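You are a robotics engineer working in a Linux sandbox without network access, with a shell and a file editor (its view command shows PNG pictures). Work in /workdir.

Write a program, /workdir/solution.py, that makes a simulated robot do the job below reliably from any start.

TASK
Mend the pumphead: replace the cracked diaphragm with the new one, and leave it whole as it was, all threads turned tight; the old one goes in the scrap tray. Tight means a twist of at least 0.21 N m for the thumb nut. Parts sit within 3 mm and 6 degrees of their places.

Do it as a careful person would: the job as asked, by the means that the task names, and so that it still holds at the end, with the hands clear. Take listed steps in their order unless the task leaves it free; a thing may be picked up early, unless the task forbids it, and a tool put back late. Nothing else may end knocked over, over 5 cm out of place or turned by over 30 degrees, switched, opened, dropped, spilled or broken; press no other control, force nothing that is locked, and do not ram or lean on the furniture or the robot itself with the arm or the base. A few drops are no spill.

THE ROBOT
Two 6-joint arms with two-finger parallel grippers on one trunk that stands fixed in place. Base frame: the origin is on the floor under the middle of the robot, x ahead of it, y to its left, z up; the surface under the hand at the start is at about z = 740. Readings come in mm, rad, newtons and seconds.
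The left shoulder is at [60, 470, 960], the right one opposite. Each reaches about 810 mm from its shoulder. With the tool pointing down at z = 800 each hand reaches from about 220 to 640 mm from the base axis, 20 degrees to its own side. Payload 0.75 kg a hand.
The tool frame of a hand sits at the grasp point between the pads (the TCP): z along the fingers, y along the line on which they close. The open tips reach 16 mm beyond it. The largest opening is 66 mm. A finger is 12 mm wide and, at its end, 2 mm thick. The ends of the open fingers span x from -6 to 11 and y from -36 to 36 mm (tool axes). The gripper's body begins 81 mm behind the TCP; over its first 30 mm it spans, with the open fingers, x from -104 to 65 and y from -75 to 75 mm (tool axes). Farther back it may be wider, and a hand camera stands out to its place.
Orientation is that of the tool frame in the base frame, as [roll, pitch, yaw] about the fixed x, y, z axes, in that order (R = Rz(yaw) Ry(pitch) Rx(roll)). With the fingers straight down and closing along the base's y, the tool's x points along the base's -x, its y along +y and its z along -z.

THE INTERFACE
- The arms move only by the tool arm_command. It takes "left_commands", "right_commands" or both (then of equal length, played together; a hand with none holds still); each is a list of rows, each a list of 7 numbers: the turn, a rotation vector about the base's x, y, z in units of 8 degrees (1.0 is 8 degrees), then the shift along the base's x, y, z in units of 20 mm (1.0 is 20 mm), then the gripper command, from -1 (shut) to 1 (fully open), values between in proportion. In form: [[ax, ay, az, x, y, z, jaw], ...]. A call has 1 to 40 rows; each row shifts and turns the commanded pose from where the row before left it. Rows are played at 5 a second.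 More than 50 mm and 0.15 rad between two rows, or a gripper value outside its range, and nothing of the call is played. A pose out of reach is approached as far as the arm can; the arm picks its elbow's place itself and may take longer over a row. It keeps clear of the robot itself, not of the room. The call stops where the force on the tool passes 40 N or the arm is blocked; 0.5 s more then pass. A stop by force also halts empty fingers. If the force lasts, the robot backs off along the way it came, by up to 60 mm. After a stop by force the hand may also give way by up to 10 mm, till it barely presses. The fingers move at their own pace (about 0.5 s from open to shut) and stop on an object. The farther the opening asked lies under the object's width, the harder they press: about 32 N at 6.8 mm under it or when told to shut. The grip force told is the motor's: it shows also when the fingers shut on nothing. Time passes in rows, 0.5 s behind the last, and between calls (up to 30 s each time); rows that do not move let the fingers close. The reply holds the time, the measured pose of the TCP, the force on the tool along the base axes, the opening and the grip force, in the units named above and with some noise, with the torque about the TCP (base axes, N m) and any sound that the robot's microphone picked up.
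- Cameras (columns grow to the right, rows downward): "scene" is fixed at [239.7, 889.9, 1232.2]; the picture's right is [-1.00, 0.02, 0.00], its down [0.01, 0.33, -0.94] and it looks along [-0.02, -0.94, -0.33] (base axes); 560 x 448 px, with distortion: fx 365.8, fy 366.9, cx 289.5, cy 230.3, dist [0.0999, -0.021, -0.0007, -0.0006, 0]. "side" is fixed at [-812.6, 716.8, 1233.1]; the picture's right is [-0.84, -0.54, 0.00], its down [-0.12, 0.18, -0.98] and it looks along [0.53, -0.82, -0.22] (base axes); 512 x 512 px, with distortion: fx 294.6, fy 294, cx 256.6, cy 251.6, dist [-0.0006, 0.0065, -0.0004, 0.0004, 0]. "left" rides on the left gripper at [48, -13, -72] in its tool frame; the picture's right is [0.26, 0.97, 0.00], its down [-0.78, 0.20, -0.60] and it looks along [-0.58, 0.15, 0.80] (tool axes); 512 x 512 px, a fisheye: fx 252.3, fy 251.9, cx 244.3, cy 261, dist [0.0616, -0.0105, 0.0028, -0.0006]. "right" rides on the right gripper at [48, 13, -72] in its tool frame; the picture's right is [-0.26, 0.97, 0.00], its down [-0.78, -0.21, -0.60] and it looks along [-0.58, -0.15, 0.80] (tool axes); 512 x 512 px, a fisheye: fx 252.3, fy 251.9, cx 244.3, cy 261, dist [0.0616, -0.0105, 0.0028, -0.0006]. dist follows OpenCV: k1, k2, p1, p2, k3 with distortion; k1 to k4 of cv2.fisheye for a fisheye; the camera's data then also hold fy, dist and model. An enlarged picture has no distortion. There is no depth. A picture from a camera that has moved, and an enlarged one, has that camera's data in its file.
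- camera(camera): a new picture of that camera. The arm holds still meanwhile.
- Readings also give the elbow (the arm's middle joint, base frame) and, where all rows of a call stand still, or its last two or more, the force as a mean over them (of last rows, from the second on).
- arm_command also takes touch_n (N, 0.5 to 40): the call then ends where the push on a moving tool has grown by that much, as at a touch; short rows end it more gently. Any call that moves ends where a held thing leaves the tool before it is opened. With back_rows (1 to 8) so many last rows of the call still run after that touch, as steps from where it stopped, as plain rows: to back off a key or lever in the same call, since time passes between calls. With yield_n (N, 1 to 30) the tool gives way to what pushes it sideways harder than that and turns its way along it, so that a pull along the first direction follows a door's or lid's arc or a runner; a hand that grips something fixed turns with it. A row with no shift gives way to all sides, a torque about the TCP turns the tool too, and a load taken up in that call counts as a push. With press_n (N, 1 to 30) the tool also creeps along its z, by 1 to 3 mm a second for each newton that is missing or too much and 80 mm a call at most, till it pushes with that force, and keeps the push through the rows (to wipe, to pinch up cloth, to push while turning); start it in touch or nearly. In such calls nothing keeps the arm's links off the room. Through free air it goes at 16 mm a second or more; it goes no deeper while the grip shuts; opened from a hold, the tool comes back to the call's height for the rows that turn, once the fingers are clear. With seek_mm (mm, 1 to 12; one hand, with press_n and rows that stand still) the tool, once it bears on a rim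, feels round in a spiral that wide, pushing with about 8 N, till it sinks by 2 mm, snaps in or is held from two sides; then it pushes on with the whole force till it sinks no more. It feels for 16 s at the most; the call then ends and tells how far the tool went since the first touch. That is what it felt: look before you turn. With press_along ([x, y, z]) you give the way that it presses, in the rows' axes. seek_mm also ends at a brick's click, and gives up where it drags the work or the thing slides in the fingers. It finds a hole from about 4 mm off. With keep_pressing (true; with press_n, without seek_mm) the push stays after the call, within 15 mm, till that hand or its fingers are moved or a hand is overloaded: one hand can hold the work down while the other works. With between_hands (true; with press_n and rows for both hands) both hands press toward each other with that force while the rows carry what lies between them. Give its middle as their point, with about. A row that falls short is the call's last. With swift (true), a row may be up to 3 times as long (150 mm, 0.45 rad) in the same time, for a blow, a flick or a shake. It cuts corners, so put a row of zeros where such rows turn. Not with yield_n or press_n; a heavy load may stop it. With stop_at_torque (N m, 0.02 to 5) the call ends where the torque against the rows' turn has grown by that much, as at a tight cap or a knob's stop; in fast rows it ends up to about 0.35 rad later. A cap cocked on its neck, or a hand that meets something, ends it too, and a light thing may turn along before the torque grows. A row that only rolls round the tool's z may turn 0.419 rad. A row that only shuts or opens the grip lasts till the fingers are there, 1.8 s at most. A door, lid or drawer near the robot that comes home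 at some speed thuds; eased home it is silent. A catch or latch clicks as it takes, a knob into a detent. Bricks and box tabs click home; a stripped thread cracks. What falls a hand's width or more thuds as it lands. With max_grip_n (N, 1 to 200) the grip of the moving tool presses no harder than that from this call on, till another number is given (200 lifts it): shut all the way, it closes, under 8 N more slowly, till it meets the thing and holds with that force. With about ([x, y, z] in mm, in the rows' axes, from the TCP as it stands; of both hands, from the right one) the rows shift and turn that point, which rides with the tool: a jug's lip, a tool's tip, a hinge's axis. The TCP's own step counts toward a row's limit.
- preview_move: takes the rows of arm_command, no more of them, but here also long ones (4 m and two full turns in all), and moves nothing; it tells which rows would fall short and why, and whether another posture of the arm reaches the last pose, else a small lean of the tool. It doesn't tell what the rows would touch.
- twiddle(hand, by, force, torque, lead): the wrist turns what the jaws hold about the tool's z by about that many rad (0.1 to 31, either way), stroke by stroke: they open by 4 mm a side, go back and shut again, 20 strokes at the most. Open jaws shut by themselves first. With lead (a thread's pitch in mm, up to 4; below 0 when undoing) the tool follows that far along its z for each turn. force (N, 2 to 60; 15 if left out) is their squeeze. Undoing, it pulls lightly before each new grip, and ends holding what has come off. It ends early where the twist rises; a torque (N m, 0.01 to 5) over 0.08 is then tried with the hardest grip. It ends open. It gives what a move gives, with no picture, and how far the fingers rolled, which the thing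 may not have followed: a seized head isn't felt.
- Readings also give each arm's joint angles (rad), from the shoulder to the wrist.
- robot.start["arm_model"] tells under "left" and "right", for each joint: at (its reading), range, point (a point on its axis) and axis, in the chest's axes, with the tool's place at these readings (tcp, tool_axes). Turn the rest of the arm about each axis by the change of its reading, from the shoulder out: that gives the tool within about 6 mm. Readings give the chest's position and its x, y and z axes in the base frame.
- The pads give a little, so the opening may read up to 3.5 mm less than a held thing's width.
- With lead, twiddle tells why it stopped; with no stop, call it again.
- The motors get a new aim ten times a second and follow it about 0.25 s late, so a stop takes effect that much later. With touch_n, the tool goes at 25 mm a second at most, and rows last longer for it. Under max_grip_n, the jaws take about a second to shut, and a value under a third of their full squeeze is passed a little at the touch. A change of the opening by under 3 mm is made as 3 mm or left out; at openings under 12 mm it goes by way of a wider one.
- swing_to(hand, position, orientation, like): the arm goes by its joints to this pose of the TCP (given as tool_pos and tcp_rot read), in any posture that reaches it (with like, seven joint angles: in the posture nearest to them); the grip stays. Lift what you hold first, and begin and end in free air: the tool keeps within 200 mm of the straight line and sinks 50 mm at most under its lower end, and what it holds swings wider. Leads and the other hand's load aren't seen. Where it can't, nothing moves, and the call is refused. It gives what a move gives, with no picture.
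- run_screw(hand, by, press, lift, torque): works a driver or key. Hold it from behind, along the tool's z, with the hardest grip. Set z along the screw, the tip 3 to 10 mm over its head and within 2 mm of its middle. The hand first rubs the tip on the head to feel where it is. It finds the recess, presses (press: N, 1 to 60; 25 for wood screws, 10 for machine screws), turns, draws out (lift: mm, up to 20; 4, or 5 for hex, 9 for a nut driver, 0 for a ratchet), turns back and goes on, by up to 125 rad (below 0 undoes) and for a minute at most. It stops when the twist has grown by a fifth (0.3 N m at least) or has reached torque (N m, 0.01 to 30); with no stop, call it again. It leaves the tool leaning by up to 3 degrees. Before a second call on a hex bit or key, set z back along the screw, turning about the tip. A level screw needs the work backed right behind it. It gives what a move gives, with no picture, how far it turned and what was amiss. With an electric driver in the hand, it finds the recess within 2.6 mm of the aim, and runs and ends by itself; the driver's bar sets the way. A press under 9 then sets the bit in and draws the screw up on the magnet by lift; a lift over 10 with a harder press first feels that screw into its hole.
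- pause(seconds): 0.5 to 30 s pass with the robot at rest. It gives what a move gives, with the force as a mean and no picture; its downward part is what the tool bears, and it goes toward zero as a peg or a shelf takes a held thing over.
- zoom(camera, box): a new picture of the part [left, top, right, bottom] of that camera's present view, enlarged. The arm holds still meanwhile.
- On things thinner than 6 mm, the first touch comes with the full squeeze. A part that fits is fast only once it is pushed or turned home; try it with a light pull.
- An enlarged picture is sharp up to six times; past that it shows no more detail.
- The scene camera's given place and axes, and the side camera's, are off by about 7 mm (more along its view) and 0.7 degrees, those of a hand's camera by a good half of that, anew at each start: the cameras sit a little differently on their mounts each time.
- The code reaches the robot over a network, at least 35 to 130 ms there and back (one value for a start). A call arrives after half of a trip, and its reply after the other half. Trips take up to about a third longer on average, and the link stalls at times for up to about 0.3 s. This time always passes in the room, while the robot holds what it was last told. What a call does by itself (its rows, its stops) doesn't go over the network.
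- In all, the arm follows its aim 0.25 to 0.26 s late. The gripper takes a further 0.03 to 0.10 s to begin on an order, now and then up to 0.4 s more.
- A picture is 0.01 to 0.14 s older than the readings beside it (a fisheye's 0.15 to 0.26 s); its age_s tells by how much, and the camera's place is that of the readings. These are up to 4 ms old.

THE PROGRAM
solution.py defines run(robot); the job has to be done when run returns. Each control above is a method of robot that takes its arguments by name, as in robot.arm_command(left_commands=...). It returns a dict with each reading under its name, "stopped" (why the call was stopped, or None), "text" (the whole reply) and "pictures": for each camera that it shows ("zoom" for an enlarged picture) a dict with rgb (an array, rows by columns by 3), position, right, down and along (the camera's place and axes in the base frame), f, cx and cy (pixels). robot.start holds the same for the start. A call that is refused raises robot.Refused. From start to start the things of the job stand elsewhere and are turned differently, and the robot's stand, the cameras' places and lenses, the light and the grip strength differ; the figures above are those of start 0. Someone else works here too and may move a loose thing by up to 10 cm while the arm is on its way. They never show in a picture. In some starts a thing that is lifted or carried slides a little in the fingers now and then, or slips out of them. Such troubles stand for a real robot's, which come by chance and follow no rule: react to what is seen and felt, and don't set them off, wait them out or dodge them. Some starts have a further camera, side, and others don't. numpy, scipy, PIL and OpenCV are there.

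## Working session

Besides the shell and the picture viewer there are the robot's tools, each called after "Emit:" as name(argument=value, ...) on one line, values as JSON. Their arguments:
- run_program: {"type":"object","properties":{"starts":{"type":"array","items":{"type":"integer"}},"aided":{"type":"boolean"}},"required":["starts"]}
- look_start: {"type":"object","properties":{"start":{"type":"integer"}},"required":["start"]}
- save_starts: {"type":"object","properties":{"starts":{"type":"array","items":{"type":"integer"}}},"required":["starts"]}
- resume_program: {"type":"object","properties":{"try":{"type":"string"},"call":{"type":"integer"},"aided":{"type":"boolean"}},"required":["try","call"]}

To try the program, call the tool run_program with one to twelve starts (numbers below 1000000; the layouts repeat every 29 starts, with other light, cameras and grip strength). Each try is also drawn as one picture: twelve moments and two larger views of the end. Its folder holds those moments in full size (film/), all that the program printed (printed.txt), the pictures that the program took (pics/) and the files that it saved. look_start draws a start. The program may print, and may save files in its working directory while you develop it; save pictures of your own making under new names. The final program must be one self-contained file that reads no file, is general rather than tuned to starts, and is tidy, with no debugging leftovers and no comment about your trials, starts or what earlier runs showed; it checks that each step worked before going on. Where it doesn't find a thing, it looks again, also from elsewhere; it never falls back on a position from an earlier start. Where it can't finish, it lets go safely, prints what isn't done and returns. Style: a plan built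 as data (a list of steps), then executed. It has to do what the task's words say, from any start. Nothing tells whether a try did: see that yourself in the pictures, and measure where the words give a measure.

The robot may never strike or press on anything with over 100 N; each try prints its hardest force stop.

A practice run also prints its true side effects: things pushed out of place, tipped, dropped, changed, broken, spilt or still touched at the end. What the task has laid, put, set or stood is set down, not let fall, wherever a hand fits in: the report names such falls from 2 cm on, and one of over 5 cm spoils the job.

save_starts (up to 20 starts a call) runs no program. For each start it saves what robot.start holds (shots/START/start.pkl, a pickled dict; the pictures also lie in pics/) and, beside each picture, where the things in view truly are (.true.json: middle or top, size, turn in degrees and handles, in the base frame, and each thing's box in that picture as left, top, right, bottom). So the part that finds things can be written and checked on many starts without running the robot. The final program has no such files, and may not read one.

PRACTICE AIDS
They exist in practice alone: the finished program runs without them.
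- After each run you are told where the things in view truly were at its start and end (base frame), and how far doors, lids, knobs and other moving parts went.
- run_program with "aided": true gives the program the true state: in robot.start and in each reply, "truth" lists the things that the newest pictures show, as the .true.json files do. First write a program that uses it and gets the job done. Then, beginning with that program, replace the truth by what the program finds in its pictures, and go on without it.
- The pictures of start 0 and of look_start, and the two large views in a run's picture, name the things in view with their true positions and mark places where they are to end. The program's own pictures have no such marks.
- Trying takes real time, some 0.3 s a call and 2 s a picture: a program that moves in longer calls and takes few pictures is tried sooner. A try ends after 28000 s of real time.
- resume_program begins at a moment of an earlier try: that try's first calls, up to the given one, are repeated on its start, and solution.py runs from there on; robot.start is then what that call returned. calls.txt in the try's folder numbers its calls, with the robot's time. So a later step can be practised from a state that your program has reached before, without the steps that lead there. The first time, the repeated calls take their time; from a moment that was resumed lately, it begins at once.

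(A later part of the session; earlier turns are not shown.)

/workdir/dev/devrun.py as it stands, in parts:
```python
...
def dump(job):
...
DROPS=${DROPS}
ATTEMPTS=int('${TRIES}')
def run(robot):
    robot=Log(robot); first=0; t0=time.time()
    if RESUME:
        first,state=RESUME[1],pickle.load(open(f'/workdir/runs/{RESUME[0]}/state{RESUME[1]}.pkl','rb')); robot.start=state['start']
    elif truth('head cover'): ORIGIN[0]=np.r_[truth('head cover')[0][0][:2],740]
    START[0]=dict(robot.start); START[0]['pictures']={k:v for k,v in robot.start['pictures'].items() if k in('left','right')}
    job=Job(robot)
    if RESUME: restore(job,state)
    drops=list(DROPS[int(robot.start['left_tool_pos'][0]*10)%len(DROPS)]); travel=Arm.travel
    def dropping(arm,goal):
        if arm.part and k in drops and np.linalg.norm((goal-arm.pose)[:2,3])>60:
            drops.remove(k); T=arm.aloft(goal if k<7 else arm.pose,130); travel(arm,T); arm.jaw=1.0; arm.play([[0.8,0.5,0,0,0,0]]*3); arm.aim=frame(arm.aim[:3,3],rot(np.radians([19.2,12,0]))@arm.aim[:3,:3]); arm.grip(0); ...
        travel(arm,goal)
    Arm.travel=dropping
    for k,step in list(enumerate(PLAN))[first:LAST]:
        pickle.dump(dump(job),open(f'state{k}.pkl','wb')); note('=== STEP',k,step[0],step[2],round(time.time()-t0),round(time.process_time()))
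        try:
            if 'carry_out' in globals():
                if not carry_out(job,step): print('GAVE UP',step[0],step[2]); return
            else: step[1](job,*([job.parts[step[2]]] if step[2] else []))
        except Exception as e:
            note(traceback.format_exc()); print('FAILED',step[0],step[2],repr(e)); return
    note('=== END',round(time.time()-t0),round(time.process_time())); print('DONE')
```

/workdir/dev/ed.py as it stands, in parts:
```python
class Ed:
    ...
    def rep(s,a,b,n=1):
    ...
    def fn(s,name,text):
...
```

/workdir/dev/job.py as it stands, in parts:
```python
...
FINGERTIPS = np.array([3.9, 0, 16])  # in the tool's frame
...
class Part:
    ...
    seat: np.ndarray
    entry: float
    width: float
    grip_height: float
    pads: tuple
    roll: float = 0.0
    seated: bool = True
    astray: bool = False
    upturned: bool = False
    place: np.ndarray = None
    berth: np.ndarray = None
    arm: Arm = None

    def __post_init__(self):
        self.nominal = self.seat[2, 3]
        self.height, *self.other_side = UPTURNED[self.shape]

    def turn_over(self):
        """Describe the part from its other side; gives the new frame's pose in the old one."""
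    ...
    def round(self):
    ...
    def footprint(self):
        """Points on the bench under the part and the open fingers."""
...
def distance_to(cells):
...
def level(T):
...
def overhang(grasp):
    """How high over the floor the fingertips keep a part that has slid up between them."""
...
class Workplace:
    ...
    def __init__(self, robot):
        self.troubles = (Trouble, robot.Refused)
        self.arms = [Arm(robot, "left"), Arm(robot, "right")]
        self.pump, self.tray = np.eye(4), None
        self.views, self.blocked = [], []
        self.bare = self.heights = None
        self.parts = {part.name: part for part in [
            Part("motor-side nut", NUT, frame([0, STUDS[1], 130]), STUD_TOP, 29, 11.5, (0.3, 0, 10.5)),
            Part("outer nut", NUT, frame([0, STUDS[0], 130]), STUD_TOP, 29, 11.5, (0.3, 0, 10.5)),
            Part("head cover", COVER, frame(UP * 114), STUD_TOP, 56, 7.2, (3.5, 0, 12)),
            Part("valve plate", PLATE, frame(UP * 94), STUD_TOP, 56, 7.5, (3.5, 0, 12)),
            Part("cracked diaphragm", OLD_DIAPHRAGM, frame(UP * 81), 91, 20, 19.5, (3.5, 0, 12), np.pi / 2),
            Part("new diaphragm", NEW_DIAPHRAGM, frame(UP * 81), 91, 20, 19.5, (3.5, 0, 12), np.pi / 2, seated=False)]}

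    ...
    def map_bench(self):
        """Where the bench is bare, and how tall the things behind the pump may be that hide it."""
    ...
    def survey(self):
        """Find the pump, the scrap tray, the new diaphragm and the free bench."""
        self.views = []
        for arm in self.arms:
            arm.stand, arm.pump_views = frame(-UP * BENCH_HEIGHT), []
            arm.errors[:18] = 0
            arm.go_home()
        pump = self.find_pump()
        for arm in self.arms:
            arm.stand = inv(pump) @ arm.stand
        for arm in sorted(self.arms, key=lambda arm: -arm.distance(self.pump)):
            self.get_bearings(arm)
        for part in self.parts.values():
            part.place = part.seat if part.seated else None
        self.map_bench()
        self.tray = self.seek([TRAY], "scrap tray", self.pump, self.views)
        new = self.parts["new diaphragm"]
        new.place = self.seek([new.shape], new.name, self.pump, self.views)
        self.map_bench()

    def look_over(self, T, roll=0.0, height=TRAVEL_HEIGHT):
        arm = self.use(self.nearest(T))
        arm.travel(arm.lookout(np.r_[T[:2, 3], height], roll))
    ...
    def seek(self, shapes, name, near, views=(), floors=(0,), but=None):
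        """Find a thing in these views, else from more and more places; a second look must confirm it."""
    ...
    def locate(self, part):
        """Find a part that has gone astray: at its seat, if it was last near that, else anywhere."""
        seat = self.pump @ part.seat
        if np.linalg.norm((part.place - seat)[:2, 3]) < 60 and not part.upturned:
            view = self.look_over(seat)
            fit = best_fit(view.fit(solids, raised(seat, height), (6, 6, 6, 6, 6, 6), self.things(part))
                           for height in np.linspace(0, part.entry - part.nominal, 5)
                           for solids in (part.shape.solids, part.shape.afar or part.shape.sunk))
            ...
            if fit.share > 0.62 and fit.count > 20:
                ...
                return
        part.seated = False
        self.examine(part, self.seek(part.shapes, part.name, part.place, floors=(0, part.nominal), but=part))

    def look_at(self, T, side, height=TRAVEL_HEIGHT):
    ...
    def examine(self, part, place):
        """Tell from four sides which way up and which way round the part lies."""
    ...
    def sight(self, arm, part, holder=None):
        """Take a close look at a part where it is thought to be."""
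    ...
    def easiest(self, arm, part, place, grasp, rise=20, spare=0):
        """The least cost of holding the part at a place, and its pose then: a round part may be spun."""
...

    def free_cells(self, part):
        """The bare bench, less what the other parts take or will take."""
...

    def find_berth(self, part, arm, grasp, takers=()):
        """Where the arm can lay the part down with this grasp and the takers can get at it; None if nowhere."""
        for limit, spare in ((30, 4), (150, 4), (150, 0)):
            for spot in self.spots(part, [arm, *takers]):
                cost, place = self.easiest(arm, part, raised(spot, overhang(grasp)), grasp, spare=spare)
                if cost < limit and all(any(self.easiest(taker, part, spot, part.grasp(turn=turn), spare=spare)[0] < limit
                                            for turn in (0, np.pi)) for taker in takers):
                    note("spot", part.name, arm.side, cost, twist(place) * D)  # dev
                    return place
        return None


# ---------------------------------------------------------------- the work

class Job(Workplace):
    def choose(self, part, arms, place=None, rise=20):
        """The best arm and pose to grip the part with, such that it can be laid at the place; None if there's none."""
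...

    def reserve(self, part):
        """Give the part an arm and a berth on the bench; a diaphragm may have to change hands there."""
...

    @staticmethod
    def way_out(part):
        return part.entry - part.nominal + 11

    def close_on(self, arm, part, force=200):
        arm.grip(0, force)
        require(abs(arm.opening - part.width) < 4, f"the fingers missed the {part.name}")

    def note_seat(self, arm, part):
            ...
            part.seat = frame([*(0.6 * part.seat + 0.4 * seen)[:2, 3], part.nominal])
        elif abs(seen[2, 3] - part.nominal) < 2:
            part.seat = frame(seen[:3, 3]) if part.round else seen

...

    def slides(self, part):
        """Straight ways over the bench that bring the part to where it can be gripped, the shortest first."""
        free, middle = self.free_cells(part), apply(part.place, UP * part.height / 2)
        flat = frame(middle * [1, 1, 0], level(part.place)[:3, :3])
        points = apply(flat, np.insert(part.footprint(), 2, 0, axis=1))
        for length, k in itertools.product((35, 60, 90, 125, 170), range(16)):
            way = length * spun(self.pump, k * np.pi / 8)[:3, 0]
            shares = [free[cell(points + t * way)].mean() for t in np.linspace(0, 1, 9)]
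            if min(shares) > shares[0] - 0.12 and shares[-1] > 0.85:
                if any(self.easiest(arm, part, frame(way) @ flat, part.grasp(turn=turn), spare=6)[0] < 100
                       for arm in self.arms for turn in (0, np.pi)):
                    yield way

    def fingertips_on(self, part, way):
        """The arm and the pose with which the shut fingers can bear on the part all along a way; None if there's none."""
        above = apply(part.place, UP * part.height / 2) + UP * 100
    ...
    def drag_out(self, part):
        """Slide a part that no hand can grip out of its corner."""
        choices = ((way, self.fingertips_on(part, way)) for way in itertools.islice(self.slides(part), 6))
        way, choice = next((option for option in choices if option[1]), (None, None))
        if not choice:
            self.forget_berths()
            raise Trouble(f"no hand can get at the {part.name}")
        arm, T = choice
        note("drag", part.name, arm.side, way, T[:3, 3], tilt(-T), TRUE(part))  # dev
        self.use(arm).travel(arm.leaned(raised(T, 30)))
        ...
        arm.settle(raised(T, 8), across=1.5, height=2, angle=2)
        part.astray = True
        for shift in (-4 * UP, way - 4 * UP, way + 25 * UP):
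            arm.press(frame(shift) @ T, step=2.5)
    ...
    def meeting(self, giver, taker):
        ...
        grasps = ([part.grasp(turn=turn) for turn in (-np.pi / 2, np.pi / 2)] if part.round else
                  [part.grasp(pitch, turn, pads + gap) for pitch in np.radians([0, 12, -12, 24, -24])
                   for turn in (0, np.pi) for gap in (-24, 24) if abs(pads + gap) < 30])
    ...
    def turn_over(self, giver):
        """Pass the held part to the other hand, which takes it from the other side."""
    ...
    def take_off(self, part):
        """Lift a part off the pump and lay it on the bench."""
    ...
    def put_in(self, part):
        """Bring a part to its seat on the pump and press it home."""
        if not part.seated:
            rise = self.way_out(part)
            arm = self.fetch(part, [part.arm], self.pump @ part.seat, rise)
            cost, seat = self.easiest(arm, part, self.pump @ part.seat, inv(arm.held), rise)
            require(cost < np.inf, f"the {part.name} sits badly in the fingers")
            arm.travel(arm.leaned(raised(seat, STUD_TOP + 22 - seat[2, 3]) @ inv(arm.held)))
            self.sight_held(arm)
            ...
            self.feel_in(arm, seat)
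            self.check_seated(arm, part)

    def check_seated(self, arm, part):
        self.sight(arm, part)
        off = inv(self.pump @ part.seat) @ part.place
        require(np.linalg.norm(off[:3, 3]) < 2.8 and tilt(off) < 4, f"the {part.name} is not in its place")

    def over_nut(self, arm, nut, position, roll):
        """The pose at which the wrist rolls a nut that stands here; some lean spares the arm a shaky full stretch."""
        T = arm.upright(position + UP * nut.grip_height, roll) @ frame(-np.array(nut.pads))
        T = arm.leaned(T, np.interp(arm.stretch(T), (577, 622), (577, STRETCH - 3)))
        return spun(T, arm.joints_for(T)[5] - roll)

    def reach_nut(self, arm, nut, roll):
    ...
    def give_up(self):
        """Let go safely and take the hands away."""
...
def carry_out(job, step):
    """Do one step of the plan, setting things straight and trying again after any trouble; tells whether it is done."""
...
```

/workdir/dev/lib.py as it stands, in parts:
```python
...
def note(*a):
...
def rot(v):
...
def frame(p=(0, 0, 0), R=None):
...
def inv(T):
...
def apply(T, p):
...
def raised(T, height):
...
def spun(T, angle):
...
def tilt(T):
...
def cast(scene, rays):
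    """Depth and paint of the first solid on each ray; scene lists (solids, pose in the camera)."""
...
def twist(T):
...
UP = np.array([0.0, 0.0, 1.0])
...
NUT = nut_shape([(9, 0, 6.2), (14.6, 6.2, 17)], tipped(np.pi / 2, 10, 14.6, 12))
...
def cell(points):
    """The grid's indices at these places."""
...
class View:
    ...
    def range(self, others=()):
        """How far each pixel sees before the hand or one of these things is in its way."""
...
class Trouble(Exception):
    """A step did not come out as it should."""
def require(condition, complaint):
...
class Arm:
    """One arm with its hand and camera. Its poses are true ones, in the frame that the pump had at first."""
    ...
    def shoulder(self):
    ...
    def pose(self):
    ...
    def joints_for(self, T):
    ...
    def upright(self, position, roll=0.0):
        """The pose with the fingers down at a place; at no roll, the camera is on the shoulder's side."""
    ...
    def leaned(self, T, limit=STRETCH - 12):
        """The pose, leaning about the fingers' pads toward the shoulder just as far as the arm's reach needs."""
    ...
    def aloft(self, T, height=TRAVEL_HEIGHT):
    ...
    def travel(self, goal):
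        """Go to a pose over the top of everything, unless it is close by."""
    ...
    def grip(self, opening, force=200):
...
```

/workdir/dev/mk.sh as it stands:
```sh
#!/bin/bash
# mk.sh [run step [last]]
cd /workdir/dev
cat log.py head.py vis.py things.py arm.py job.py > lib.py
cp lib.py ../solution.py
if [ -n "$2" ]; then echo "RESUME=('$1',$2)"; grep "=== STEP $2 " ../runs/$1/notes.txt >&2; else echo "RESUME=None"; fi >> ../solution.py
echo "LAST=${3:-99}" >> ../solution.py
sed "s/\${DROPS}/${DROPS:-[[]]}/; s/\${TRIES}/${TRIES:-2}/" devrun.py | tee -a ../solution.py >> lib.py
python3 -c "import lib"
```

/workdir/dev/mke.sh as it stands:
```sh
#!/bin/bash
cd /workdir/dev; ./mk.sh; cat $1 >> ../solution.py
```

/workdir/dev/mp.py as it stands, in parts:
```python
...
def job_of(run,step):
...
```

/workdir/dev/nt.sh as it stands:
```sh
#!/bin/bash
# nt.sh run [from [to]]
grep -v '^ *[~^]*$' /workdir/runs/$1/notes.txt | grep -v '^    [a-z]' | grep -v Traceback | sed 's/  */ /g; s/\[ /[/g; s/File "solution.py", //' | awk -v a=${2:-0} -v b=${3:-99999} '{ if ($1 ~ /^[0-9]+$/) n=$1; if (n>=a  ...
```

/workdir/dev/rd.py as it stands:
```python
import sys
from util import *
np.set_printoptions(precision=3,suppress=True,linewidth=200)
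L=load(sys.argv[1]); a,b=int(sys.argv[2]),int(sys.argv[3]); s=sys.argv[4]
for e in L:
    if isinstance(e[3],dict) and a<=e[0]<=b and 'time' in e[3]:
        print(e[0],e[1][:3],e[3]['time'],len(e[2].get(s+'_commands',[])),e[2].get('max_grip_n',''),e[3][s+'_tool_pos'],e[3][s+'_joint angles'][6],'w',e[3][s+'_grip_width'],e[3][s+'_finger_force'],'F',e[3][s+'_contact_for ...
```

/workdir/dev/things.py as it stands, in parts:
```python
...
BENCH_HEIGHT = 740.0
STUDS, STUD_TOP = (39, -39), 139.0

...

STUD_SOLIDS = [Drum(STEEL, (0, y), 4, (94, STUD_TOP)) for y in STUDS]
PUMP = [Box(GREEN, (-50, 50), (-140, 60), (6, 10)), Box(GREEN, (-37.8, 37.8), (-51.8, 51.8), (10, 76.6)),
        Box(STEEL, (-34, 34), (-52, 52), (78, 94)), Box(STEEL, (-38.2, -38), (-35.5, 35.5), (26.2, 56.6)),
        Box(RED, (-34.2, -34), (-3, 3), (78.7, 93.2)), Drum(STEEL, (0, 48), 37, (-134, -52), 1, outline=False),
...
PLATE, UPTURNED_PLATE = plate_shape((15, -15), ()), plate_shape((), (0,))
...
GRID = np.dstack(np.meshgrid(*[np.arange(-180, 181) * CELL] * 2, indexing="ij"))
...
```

```bash
cd /workdir/dev && cat > /tmp/p7.py <<'EOF'
import sys; sys.path.insert(0,'/workdir/dev')
from ed import Ed
with Ed('job.py') as e:
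    e.fn('slides','''
    def slides(self, part):
        """Straight ways over the bench that bring the part to where it can be gripped, short and clear ones first."""
        free, middle = self.free_cells(part), apply(part.place, UP * part.height / 2)
        flat = frame(middle * [1, 1, 0], level(part.place)[:3, :3])
        points, options = apply(flat, np.insert(part.footprint(), 2, 0, axis=1)), []
        for length, k in itertools.product((35, 60, 90, 125, 170), range(24)):
            way = length * spun(self.pump, k * np.pi / 12)[:3, 0]
            shares = [free[cell(points + t * way)].mean() for t in np.linspace(0, 1, 9)]
            if min(shares) > 0.7 * shares[0] and shares[-1] > 0.7:
                options.append((length + 400 * (2 - shares[-1] - min(shares)), way))
        for _, way in sorted(options, key=lambda option: option[0]):
            if self.choose(part, self.arms, origin=frame(way) @ flat, spare=5):
                yield way
''')
    e.fn('fingertips_on','''
    def touches(self, part):
        """The arms and poses with which the shut fingers can bear on the top of the part, the most upright first."""
        above = apply(part.place, UP * part.height / 2) + UP * 100
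        top = above - UP * cast([(part.shape.solids, frame(-above) @ part.place)], -UP[None])[0]
        options = []
        for arm, lean, roll in itertools.product(self.arms, range(7), np.linspace(-2.8, 2.8, 29)):
            for toward in np.linspace(0, 2 * np.pi, 5 * lean + 1, endpoint=False):
                R = rot(rot(UP * toward) @ [0.12 * lean, 0, 0]) @ arm.upright(top, roll)[:3, :3]
                T = frame(top, R) @ frame(-FINGERTIPS)
                options.append((self.cost(arm, T, part, opening=0) + 2 * lean, arm, T))
        return [(arm, T) for cost, arm, T in sorted(options, key=lambda option: option[0])[:300] if cost < 150]
''')
    e.rep('''        choices = ((way, self.fingertips_on(part, way)) for way in itertools.islice(self.slides(part), 6))
        way, choice = next((option for option in choices if option[1]), (None, None))
''','''        touches = self.touches(part)
        choice = next(((arm, T, way) for way in self.slides(part) for arm, T in touches
                       if all(self.cost(arm, frame(t * way) @ T, part, opening=0) < 150 for t in (1, 0.6, 0.3))), None)
''')
    e.rep("        arm, T = choice\n","        arm, T, way = choice\n")
    e.fn('choose','''
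    def choose(self, part, arms, place=None, rise=20, origin=None, spare=0):
        """The best arm and pose to grip the part with, such that it can be laid at the place; None if there's none."""
        origin = part.place if origin is None else origin
        pitches = [0, 9, 18, 28, 38, 48] if part.round else [0, 7, 14, 24]
        turns = [0] if part.round else [0, np.pi]
        shifts = [0] if part.round or place is not None else [0, 20, -20, 38, -38]
        if tilt(origin) > 60:
            pitches = [40, 48, 56]
        if part.shape is NUT and place is not None:
            pitches, place = [0], None
        pitches = np.radians(sorted({sign * pitch for pitch in pitches for sign in (1, -1)}, key=abs))
        best, least = None, np.inf
        for shift, arm, pitch, turn in itertools.product(shifts, arms, pitches, turns):
            grasp, cost = part.grasp(pitch, turn, shift), 30 * abs(pitch) + 2 * abs(shift)
            if cost < least:
                taking, T = self.easiest(arm, part, origin, grasp, self.way_out(part) if part.seated else 20, spare)
                cost += taking
            if cost < least and place is not None:
                cost += self.easiest(arm, part, place, grasp, rise)[0]
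            if cost < least:
                best, least = (arm, inv(origin) @ T @ grasp), cost
        note("choose", part.name, least, best and (best[0].side, round(tilt(-best[1])), round(best[0].joints_for(origin @ best[1])[5], 2)), origin[:3, 3]) if best or not spare else 0  # dev
        return best
''')
EOF
python3 /tmp/p7.py; TRIES=3 ./mke.sh e13.py; cat > t65.py <<'EOF'
from mp import *
import time; t0=time.time()
def test(job,p):
    T=job.touches(p); print(len(T),[round(tilt(-t[1])) for t in T[:5]],round(time.time()-t0))
    for way in itertools.islice(job.slides(p),4):
        print(way,sum(all(job.cost(a,frame(t*way)@X,p,opening=0)<150 for t in(1,.6,.3)) for a,X in T),round(time.time()-t0))
job=job_of('028_start19',5); p=job.parts['valve plate']; p.seated=False; p.turn_over(); p.place=frame([67,-3,7],rot([0,np.radians(13),0])); test(job,p)
job=job_of('028_start28',3); p=job.parts['motor-side nut']; test(job,p)
p.place=frame([-80,0,0]); test(job,p)
EOF
python3 t65.py
```

```text
78 [34, 34, 34, 34, 34] 4
[60.  0.  0.] 0 4
[57.96 15.53  0.  ] 0 4
[ 42.43 -42.43   0.  ] 9 4
[ 51.96 -30.     0.  ] 5 4
5 [14, 14, 7, 14, 21] 10
[ -0. -90.   0.] 2 15
[-15.53 -57.96   0.  ] 0 16
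[  -0. -125.    0.] 2 16
[  -0. -170.    0.] 1 17
0 [] 23
[  -0. -170.    0.] 0 31
```

Emit:
resume_program(try="028_start19", call=366, aided=true)

```text
start 19: the program ran to its end; ended at 1080 s after 208 calls; force stops 0; side effects: dp plate is still touched; picture: runs/030_start19/film.png
truly, at the start (base frame, mm): new diaphragm middle [327.0, -7.0, 752.0], turned 133.0 degrees; valve plate middle [432.0, -80.0, 844.0], turned -90.0 degrees; head cover middle [432.0, -80.0, 862.0], turned -90.0 degrees; thumb nut middle [432.0, -41.0, 878.0], turned -90.0 degrees; thumb nut middle [432.0, -119.0, 878.0], turned -90.0 degrees; scrap tray top [442.0, -315.0, 744.0], turned 90.0 degrees; scrap tray middle [442.0, -315.0, 752.0], turned -90.0 degrees; cold pack middle [402.0, -490.0, 748.0], turned -95.0 degrees; sample case middle [512.0, -490.0, 749.0], turned -86.0 degrees; spare pump middle [432.0, -120.0, 810.0], turned -90.0 degrees; spares block middle [432.0, 90.0, 748.0], turned -90.0 degrees; brown mailer left inner wall middle [419.0, -606.0, 741.0], turned to 0.0 degrees (shut 90.0, open 0.0); brown mailer left wall top middle [419.0, -640.0, 741.0], turned to 0.0 degrees (shut 90.0, open 0.0); blue lead middle [359.0, 273.0, 743.0]; blue plug middle [453.0, 249.0, 746.0], turned 90.0 degrees; brown mailer left outer wall middle [419.0, -675.0, 741.0], turned to -0.0 degrees (shut 90.0, open 0.0)
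truly, at the end (base frame, mm): new diaphragm middle [327.0, -7.0, 752.0], turned 133.0 degrees; valve plate middle [393.0, 181.0, 771.0], turned 179.0 degrees; head cover middle [312.0, -170.0, 748.0], turned -90.0 degrees; thumb nut middle [322.0, -299.0, 748.0], turned 167.0 degrees; thumb nut middle [553.0, -220.0, 748.0], turned 166.0 degrees; cracked diaphragm middle [432.0, -80.0, 833.0], turned -90.0 degrees; scrap tray top [442.0, -315.0, 744.0], turned 90.0 degrees; blue plug middle [453.0, 249.0, 746.0], turned 90.0 degrees; spares block middle [432.0, 90.0, 748.0], turned -90.0 degrees; blue lead middle [359.0, 273.0, 743.0]; blue plug middle [453.0, 296.0, 746.0], turned 90.0 degrees; blue plug middle [453.0, 344.0, 746.0], turned 90.0 degrees; blue lead middle [359.0, 368.0, 743.0]; blue plug middle [453.0, 391.0, 746.0], turned 90.0 degrees; blue plug middle [453.0, 438.0, 746.0], turned 90.0 degrees; cold pack middle [402.0, -490.0, 748.0], turned -95.0 degrees
truly, parts that move: brown mailer left inner wall turns from 90 (shut) to 0 (open) degrees: 0 at the start, 0 to 0 on the way, 0 at the end; brown mailer left wall top turns from 90 (shut) to 0 (open) degrees: 0 at the start, 0 to 0 on the way, 0 at the end; brown mailer left outer wall turns from 90 (shut) to 0 (open) degrees: -0 at the start, -0 to -0 on the way, -0 at the end
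Trouble while trying to get the valve plate: there is no room for the valve plate.
Trouble while trying to get the valve plate: stopped in row 20 (left hand): the held thing left the tool; the commanded pose is now the measured one.
Trouble while trying to get the valve plate: there is no room for the valve plate.
False
```

```bash
cd /workdir/dev && W=170 ./nt.sh 030_start19 31 150 | grep -v "^ line" | head -50
```

```text
31 examine valve plate False [(183, 14), (199, 14), (295, 14), (309, 14)] true [70 -3 16] y-89 t166
31 choose valve plate inf None [66.27 -1.33 9.15]
31 choose valve plate inf None [66.27 -1.33 9.15]
31 choose valve plate 59.35 ('right', 24, np.float64(1.18)) [128.69 -1.42 0. ]
31 choose valve plate 95.91 ('right', 24, np.float64(1.19)) [126.64 14.11 0. ]
31 choose valve plate 62.55 ('right', 24, np.float64(1.31)) [111.12 -43.84 0. ]
31 drag valve plate right [42.43 -42.43 0. ] [74.53 -5.36 44.04] 20.63 true [70 -3 16] y-89 t166
36 dragging [1.15 1.36 -1.11] [-7.2, -5.3, -0.5] true [70 -3 16] y-89 t166
37 dragging [44.09 -41.18 -2.66] [10.7, 5.2, -2.1] true [70 -3 16] y-89 t166
38 dragging [42.9 -42.41 22.88] [13.1, 6.1, -1.2] true [70 -3 16] y-89 t166
42 seen valve plate 0.71 168 [69.28 -2.96 17.68] 13.79 0.0
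45 again valve plate 0.95 136 [69.58 -2.72 17.39] 13.31
58 examine valve plate True [(290, 14), (301, 14), (187, 14), (197, 14)] true [70 -3 16] y-89 t166
58 choose valve plate inf None [67.44 -3.24 9.16]
58 choose valve plate inf None [67.44 -3.24 9.16]
58 choose valve plate 58.52 ('right', 24, np.float64(1.18)) [129.84 -3.2 0. ]
58 choose valve plate 95.0 ('right', 24, np.float64(1.19)) [127.8 12.33 0. ]
58 choose valve plate 59.04 ('right', 14, np.float64(-2.02)) [112.27 -45.62 0. ]
58 drag valve plate right [42.43 -42.43 0. ] [75.84 -8.6 43.52] 20.63 true [70 -3 16] y-89 t166
62 dragging [-0.56 0.46 -6.12] [1.9, 1.2, -2.3] true [70 -3 16] y-89 t166
63 dragging [44.41 -42.88 -1.54] [8.0, 4.0, -1.4] true [70 -3 16] y-89 t166
64 dragging [42.38 -43.42 23.86] [4.0, 3.0, -0.9] true [70 -3 16] y-89 t166
68 seen valve plate 0.95 243 [84.58 -8.8 9.77] 1.53 0.0
71 again valve plate 0.89 166 [84.08 -8.61 10.63] 0.19
84 examine valve plate True [(404, 0), (406, 0), (288, 0), (286, 0)] true [70 -3 16] y-89 t166
84 choose valve plate inf None [84.5 -9.71 1.45]
84 choose valve plate inf None [84.5 -9.71 1.45]
84 choose valve plate 93.18 ('right', 14, np.float64(1.07)) [119.48 -9.71 0. ]
84 drag valve plate right [35. 0. 0.] [82.52 -12.19 37.61] 20.63 true [70 -3 16] y-89 t166
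88 dragging [-1.38 -0.73 -6.76] [-4.6, -3.9, 0.6] true [70 -3 16] y-89 t166
89 dragging [34.44 2.48 -4.61] [-0.2, 0.7, 0.6] true [111 -6 10] y-85 t180
90 dragging [35.36 0.22 21.91] [10.5, 5.7, -1.5] true [111 -6 10] y-85 t180
94 seen valve plate 0.85 161 [110.34 -5.84 10.94] 0.3 0.0
97 again valve plate 0.86 171 [110.14 -5.85 10.61] 0.19
110 examine valve plate True [(477, 2), (482, 2), (356, 2), (361, 2)] true [111 -6 10] y-85 t180
110 choose valve plate inf None [110.31 -5.62 1.16]
110 choose valve plate 93.57 ('right', 14, np.float64(1.13)) [110.31 -5.62 1.16]
114 sight valve plate 0.89 127 [110.55 -5.57 0.4 ] 0.23 true [111 -6 10] y-85 t180
117 sight valve plate 0.96 136 [110.5 -5.56 0.27] 0.2 true [111 -6 10] y-85 t180
129 held valve plate 0.33 0.91 116 [0.4 -0.53 0.86 -0.18 0.16 0.49] at [110.43 -6.62 20.03] 0.12 true [111 -7 30] y-85 t180
137 sight valve plate 0.96 159 [-96.89 85.81 304.11] 90.77 true [-97 95 302] y151 t90
140 sight valve plate 0.88 137 [-96.9 85.48 304.15] 90.77 true [-97 95 302] y154 t90
143 sight valve plate 0.94 149 [-96.82 85.38 304.28] 90.81 true [-97 96 302] y156 t90
```

```bash
cd /workdir/dev && W=170 ./nt.sh 030_start19 144 250 | grep -v "^ line" | head -30; python3 rd.py 030_start19 148 166 left | cut -c1-90; python3 mp.py 028_start19:5
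```

```text
153 held valve plate 0.78 0.97 158 [-0.03 -0.57 -0.05 0.07 -0.03 0.05] at [-97.63 85.62 303.49] 90.56 true [-97 96 302] y170 t90
<run_path>.Trouble: there is no room for the valve plate
158 spot valve plate left 1.39 [-50. 260. 0. 0. 0. -90.01]
159 >> arm_command {} stopped in row 20 (left hand): the held thing left the tool; the commanded pose is now the measured one ['heard: thud']
<run_path>.Trouble: stopped in row 20 (left hand): the held thing left the tool; the commanded pose is now the measured one
168 check pump 0.72 146 [-0.87 -0.07 1.84 1.05 0.75 0.13]
172 seen valve plate 0.95 225 [-38.46 260.52 9.64] 0.95 0.0
175 again valve plate 0.96 192 [-38.74 261.08 9.83] 0.45
188 examine valve plate False [(458, 0), (499, 0), (314, 0), (356, 0)] true [-39 261 10] y179 t0
188 choose valve plate inf None [-38.66 261.63 1.33]
188 choose valve plate 1.27 ('left', 0, np.float64(0.63)) [-38.66 261.63 1.33]
192 sight valve plate 1.0 170 [-38.82 260.64 -0.61] 0.37 true [-39 261 10] y179 t0
195 sight valve plate 1.0 170 [-38.81 260.54 -0.58] 0.29 true [-39 261 10] y179 t0
208 held valve plate 0.95 0.96 144 [-0.14 -0.07 -0.05 0.06 0.06 -0.09] at [-38.68 260.51 20.84] 0.34 true [-39 261 31] y179 t0
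<run_path>.Trouble: there is no room for the valve plate
148 arm 950.8 0 200 [354.5, 35.5, 1068.2] 0.714 w 55.8 32.9 F [0.2, -0.8, -0.4] [-0.13, 0.
149 arm 954.7 0  [354.4, 35.6, 1067.9] 0.714 w 55.8 32.9 F [0.9, -1.2, -0.3] [-0.11, 0.03,
150 arm 959.9 0  [354.2, 35.7, 1067.3] 0.714 w 55.8 32.9 F [1.0, 0.2, -0.5] [-0.09, 0.05, 
151 swi 960.7 0  [354.2, 35.7, 1067.3] 0.714 w 55.8 32.5 F [1.3, -0.9, 0.1] [-0.07, 0.01, 
152 pau 961.7 0  [354.2, 35.7, 1067.2] 0.714 w 55.8 33.2 F [0.9, 0.1, 0.4] [-0.06, 0.02, -
154 arm 965.6 16  [351.4, 104.8, 1063.1] 0.714 w 55.8 32.9 F [-1.2, -0.5, 0.0] [0.17, 0.0,
155 arm 971.4 26  [319.5, 387.5, 1028.7] -0.035 w 55.8 33.0 F [-0.5, 0.5, -0.4] [-0.07, -0
156 swi 972.2 0  [327.8, 399.0, 1027.8] -0.007 w 55.8 32.9 F [-0.5, 0.2, 0.0] [-0.01, 0.17
157 arm 974.0 3  [328.1, 399.5, 1027.4] -0.01 w 55.8 33.2 F [1.5, 0.3, 0.5] [0.08, 0.0, 0.
158 swi 974.7 0  [328.6, 400.1, 1026.9] 0.0 w 55.8 33.5 F [-2.4, 0.5, -0.5] [-0.01, -0.01,
159 arm 979.4 23  [371.0, 185.2, 836.8] 0.695 w 0.0 26.4 F [0.8, -0.7, 3.1] [0.04, 0.12, 0
160 arm 981.0 3 200 [370.9, 185.0, 836.6] 0.691 w 66.1 0.1 F [-0.3, 0.3, 0.0] [0.0, 0.0, 0
161 arm 986.9 27  [369.9, 184.9, 895.3] 0.691 w 66.1 0.0 F [3.9, -4.3, 0.1] [0.07, 0.05, -
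162 arm 989.1 8  [367.3, 186.4, 992.1] 0.693 w 66.1 0.0 F [-1.5, 0.2, -2.1] [-0.02, -0.14,
163 swi 990.4 0  [331.6, 398.3, 1025.6] 0.003 w 66.1 0.0 F [3.9, -1.2, 1.7] [-0.06, -0.16,
164 arm 991.5 0  [331.0, 398.5, 1024.9] 0.002 w 66.1 0.1 F [5.0, -1.2, 0.9] [-0.06, -0.09,
165 swi 992.3 0  [330.9, 398.6, 1024.8] 0.002 w 66.1 0.0 F [4.3, -1.5, 1.2] [-0.05, -0.05,
166 arm 997.1 0  [330.2, 398.8, 1024.9] 0.002 w 66.1 0.2 F [3.9, 0.0, 0.7] [-0.05, -0.1, 0
```

View /tmp/m.png

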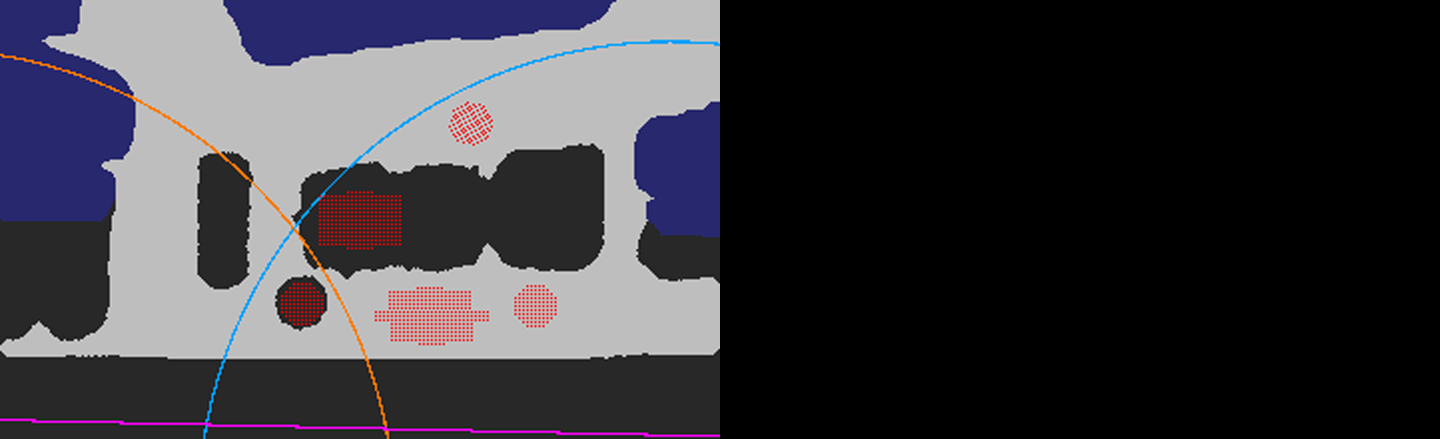

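```bash
cd /workdir/dev && cat > /tmp/p8.py <<'EOF'
import sys,re; sys.path.insert(0,'/workdir/dev')
from ed import Ed
with Ed('job.py') as e:
    a=e.s.index("    def choose(self"); b=e.s.index("    def reserve(self"); choose=e.s[a:b]; e.s=e.s[:a]+e.s[b:]
    e.rep("    def free_cells(self, part):",choose+"    def free_cells(self, part):")
    e.rep('''    @staticmethod
    def way_out(part):
        return part.entry - part.nominal + 11

''','')
    e.rep("self.way_out(part)","part.way_out",0)
    e.rep("        self.nominal = self.seat[2, 3]\n","        self.nominal = self.seat[2, 3]\n        self.way_out = self.entry - self.nominal + 11\n")
    e.fn('spots','''
    def spots(self, part, arms, cramped):
        """Free places on the bench for the part within reach of these arms, the best first."""
        free = np.pad(self.free_cells(part), 1)
        room = (distance_to(~free) - distance_to(free))[1:-1, 1:-1]
        places = GRID[::4, ::4][room[::4, ::4] > 20]
        reach = np.array([np.linalg.norm(places - arm.shoulder[:2], axis=1) for arm in arms])
        effort = 0.1 * np.linalg.norm(places, axis=1) + 0.4 * np.abs(reach - np.clip(reach, 300, 550)).sum(0)
        least_room, most_reach = (-7, 660) if cramped else (5, 592)
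        options = []
        for angle in [0] if part.round else np.arange(-5, 7) * np.pi / 6:
            R = rot(UP * angle)
            clear = room[cell(places[:, None] + part.footprint() @ R[:2, :2].T)].min(1)
            options += [(e - 1.5 * min(c, 22) + 3 * abs(angle), frame([*p, 0], R))
                        for p, e, c, r in zip(places, effort, clear, reach.max(0)) if c > least_room and r < most_reach]
        spots = []
        for _, T in sorted(options, key=lambda option: option[0]):
            if all(np.abs((T - other)[:3] * [150, 150, 150, 1]).max() > 15 for other in spots):
                spots.append(T)
                yield T
        cover = self.parts["head cover"]
        under = cover.berth if cover.seated else cover.place
        if part.shape is PLATE and under is not None and not cover.tumbled:
            yield raised(level(under), 16)
''')
    e.fn('find_berth','''
    def find_berth(self, part, arm, grasp, takers=()):
        """Where the arm can lay the part down with this grasp and the takers can get at it; None if nowhere."""
        def gets_at_it(taker):
            if cramped:
                return self.choose(part, [taker], origin=spot, spare=3)
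            return any(self.easiest(taker, part, spot, part.grasp(turn=turn), spare=spare)[0] < limit for turn in (0, np.pi))

        for limit, spare, cramped in ((30, 4, False), (150, 4, False), (150, 0, False), (150, 0, not part.seated)):
            for spot in self.spots(part, [arm, *takers], cramped):
                cost, place = self.easiest(arm, part, raised(spot, overhang(grasp)), grasp, spare=spare)
                if cost < limit and all(map(gets_at_it, takers)):
                    note("spot", part.name, arm.side, cost, cramped, twist(place) * D)  # dev
                    return place
        return None
''')
    e.rep("    upturned: bool = False\n","    tumbled: bool = False\n    upturned: bool = False\n")
    e.rep('''        new.place = self.seek([new.shape], new.name, self.pump, self.views)
        self.map_bench()
''','''        new.place = self.seek([new.shape], new.name, self.pump, self.views)
        self.map_bench()
        beneath = np.linalg.norm(GRID - new.place[:2, 3], axis=2) < 44
        self.bare |= beneath & (distance_to(~self.bare & ~beneath) > 18)
''')
    e.rep('''        part.seated = False
        self.examine(part, self.seek(part.shapes, part.name, part.place, floors=(0, part.nominal), but=part))
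''','''        part.seated, part.tumbled = False, True
        self.examine(part, self.seek(part.shapes, part.name, part.place, floors=(0, max(part.nominal, BODY_TOP)), but=part))
''')
    e.rep("        elif abs(seen[2, 3] - part.nominal) < 2:\n","        elif abs(seen[2, 3] - part.nominal) < 2 and not part.tumbled:\n")
    e.rep('''        """Bring a part to its seat on the pump and press it home."""
        if not part.seated:''','''        """Bring a part to its seat on the pump and press it home."""
        def right_way():
            return part.round or ((inv(self.pump) @ part.place)[0, 0] > 0 and not part.upturned)

        if part.seated and not (right_way() and self.at_seat(part)):
            self.take_off(part)
        if not part.seated:''')
    e.rep('''            self.check_seated(arm, part)

    def check_seated(self, arm, part):
        self.sight(arm, part)
        off = inv(self.pump @ part.seat) @ part.place
        require(np.linalg.norm(off[:3, 3]) < 2.8 and tilt(off) < 4, f"the {part.name} is not in its place")
''','''            self.check_seated(arm, part)
        if part.tumbled and not part.round:
            self.examine(part, part.place)
            require(right_way(), f"the {part.name} is the wrong way round")

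    def at_seat(self, part):
        off = inv(self.pump @ part.seat) @ part.place
        return np.linalg.norm(off[:3, 3]) < 3 and tilt(off) < 4

    def check_seated(self, arm, part):
        self.sight(arm, part)
        require(self.at_seat(part), f"the {part.name} is not in its place")
''')
    e.rep("(-4 * UP, way - 4 * UP, way + 25 * UP)","(-9 * UP, way - UP * (9 + sink), way + 25 * UP)")
    e.rep("        part.astray = True\n        for shift in (-9","        part.astray, sink = True, np.clip(part.place[2, 3], 0, 8)\n        for shift in (-9")
    e.rep('''        require(abs(arm.opening - part.width) < 4, f"the fingers missed the {part.name}")
''','''        part.astray = abs(arm.opening - part.width) > 4
        require(not part.astray, f"the fingers missed the {part.name}")
''')
    e.rep("np.radians([0, 12, -12, 24, -24])","np.radians(np.arange(-36, 37, 12))")
    e.rep('frame(UP * 94), STUD_TOP','frame(UP * BODY_TOP), STUD_TOP')
with Ed('things.py') as e:
    e.rep("STUDS, STUD_TOP = (39, -39), 139.0","STUDS, STUD_TOP, BODY_TOP = (39, -39), 139.0, 94.0")
    e.rep("(94, STUD_TOP)","(BODY_TOP, STUD_TOP)"); e.rep("(78, 94)","(78, BODY_TOP)")
with Ed('devrun.py') as e:
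    a=e.s.index("    drops=list("); b=e.s.index("    Arm.travel=dropping")
    e.s=e.s[:a]+'''    rng=np.random.default_rng(int(robot.start['left_tool_pos'][0]*10)); drops=list(DROPS[rng.integers(len(DROPS))]); travel=Arm.travel
    def dropping(arm,goal):
        if arm.part and k in drops and np.linalg.norm((goal-arm.pose)[:2,3])>60:
            drops.remove(k); A,B=arm.aloft(arm.pose),arm.aloft(goal); s=rng.uniform(0.05,0.95)
            travel(arm,arm.leaned(frame(A[:3,3]*s+B[:3,3]*(1-s),rot(rng.uniform(-.2,.2,3))@(A if s>.5 else B)[:3,:3]))); note('TEST DROP',arm.part.name,(arm.pose@arm.held)[:3,3]); arm.grip(66); arm.grip(0); raise Trouble('TEST')
        travel(arm,goal)
'''+e.s[b:]
    e.rep('''                if not carry_out(job,step): print('GAVE UP',step[0],step[2]); return''','''                if not carry_out(job,step):
                    pickle.dump(dump(job),open(f'state99.pkl','wb')); print('GAVE UP',step[0],step[2]); job.give_up(); return''')
    e.rep("def run(robot):\n","def print(*a):\n    import builtins; s=' '.join(map(str,a)).replace('Trouble while trying to ','T ').replace('; the commanded pose is now the measured one','').replace(' the ',' ')\n    if 'TEST' not in s: builtins.print(s)\ndef run(robot):\n")
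EOF
python3 /tmp/p8.py; TRIES=5 DROPS='[[2,4,6,8],[3,5,7,9],[6,7,10,11],[4,5,10,2]]' ./mk.sh
```

```text
(no output)
```

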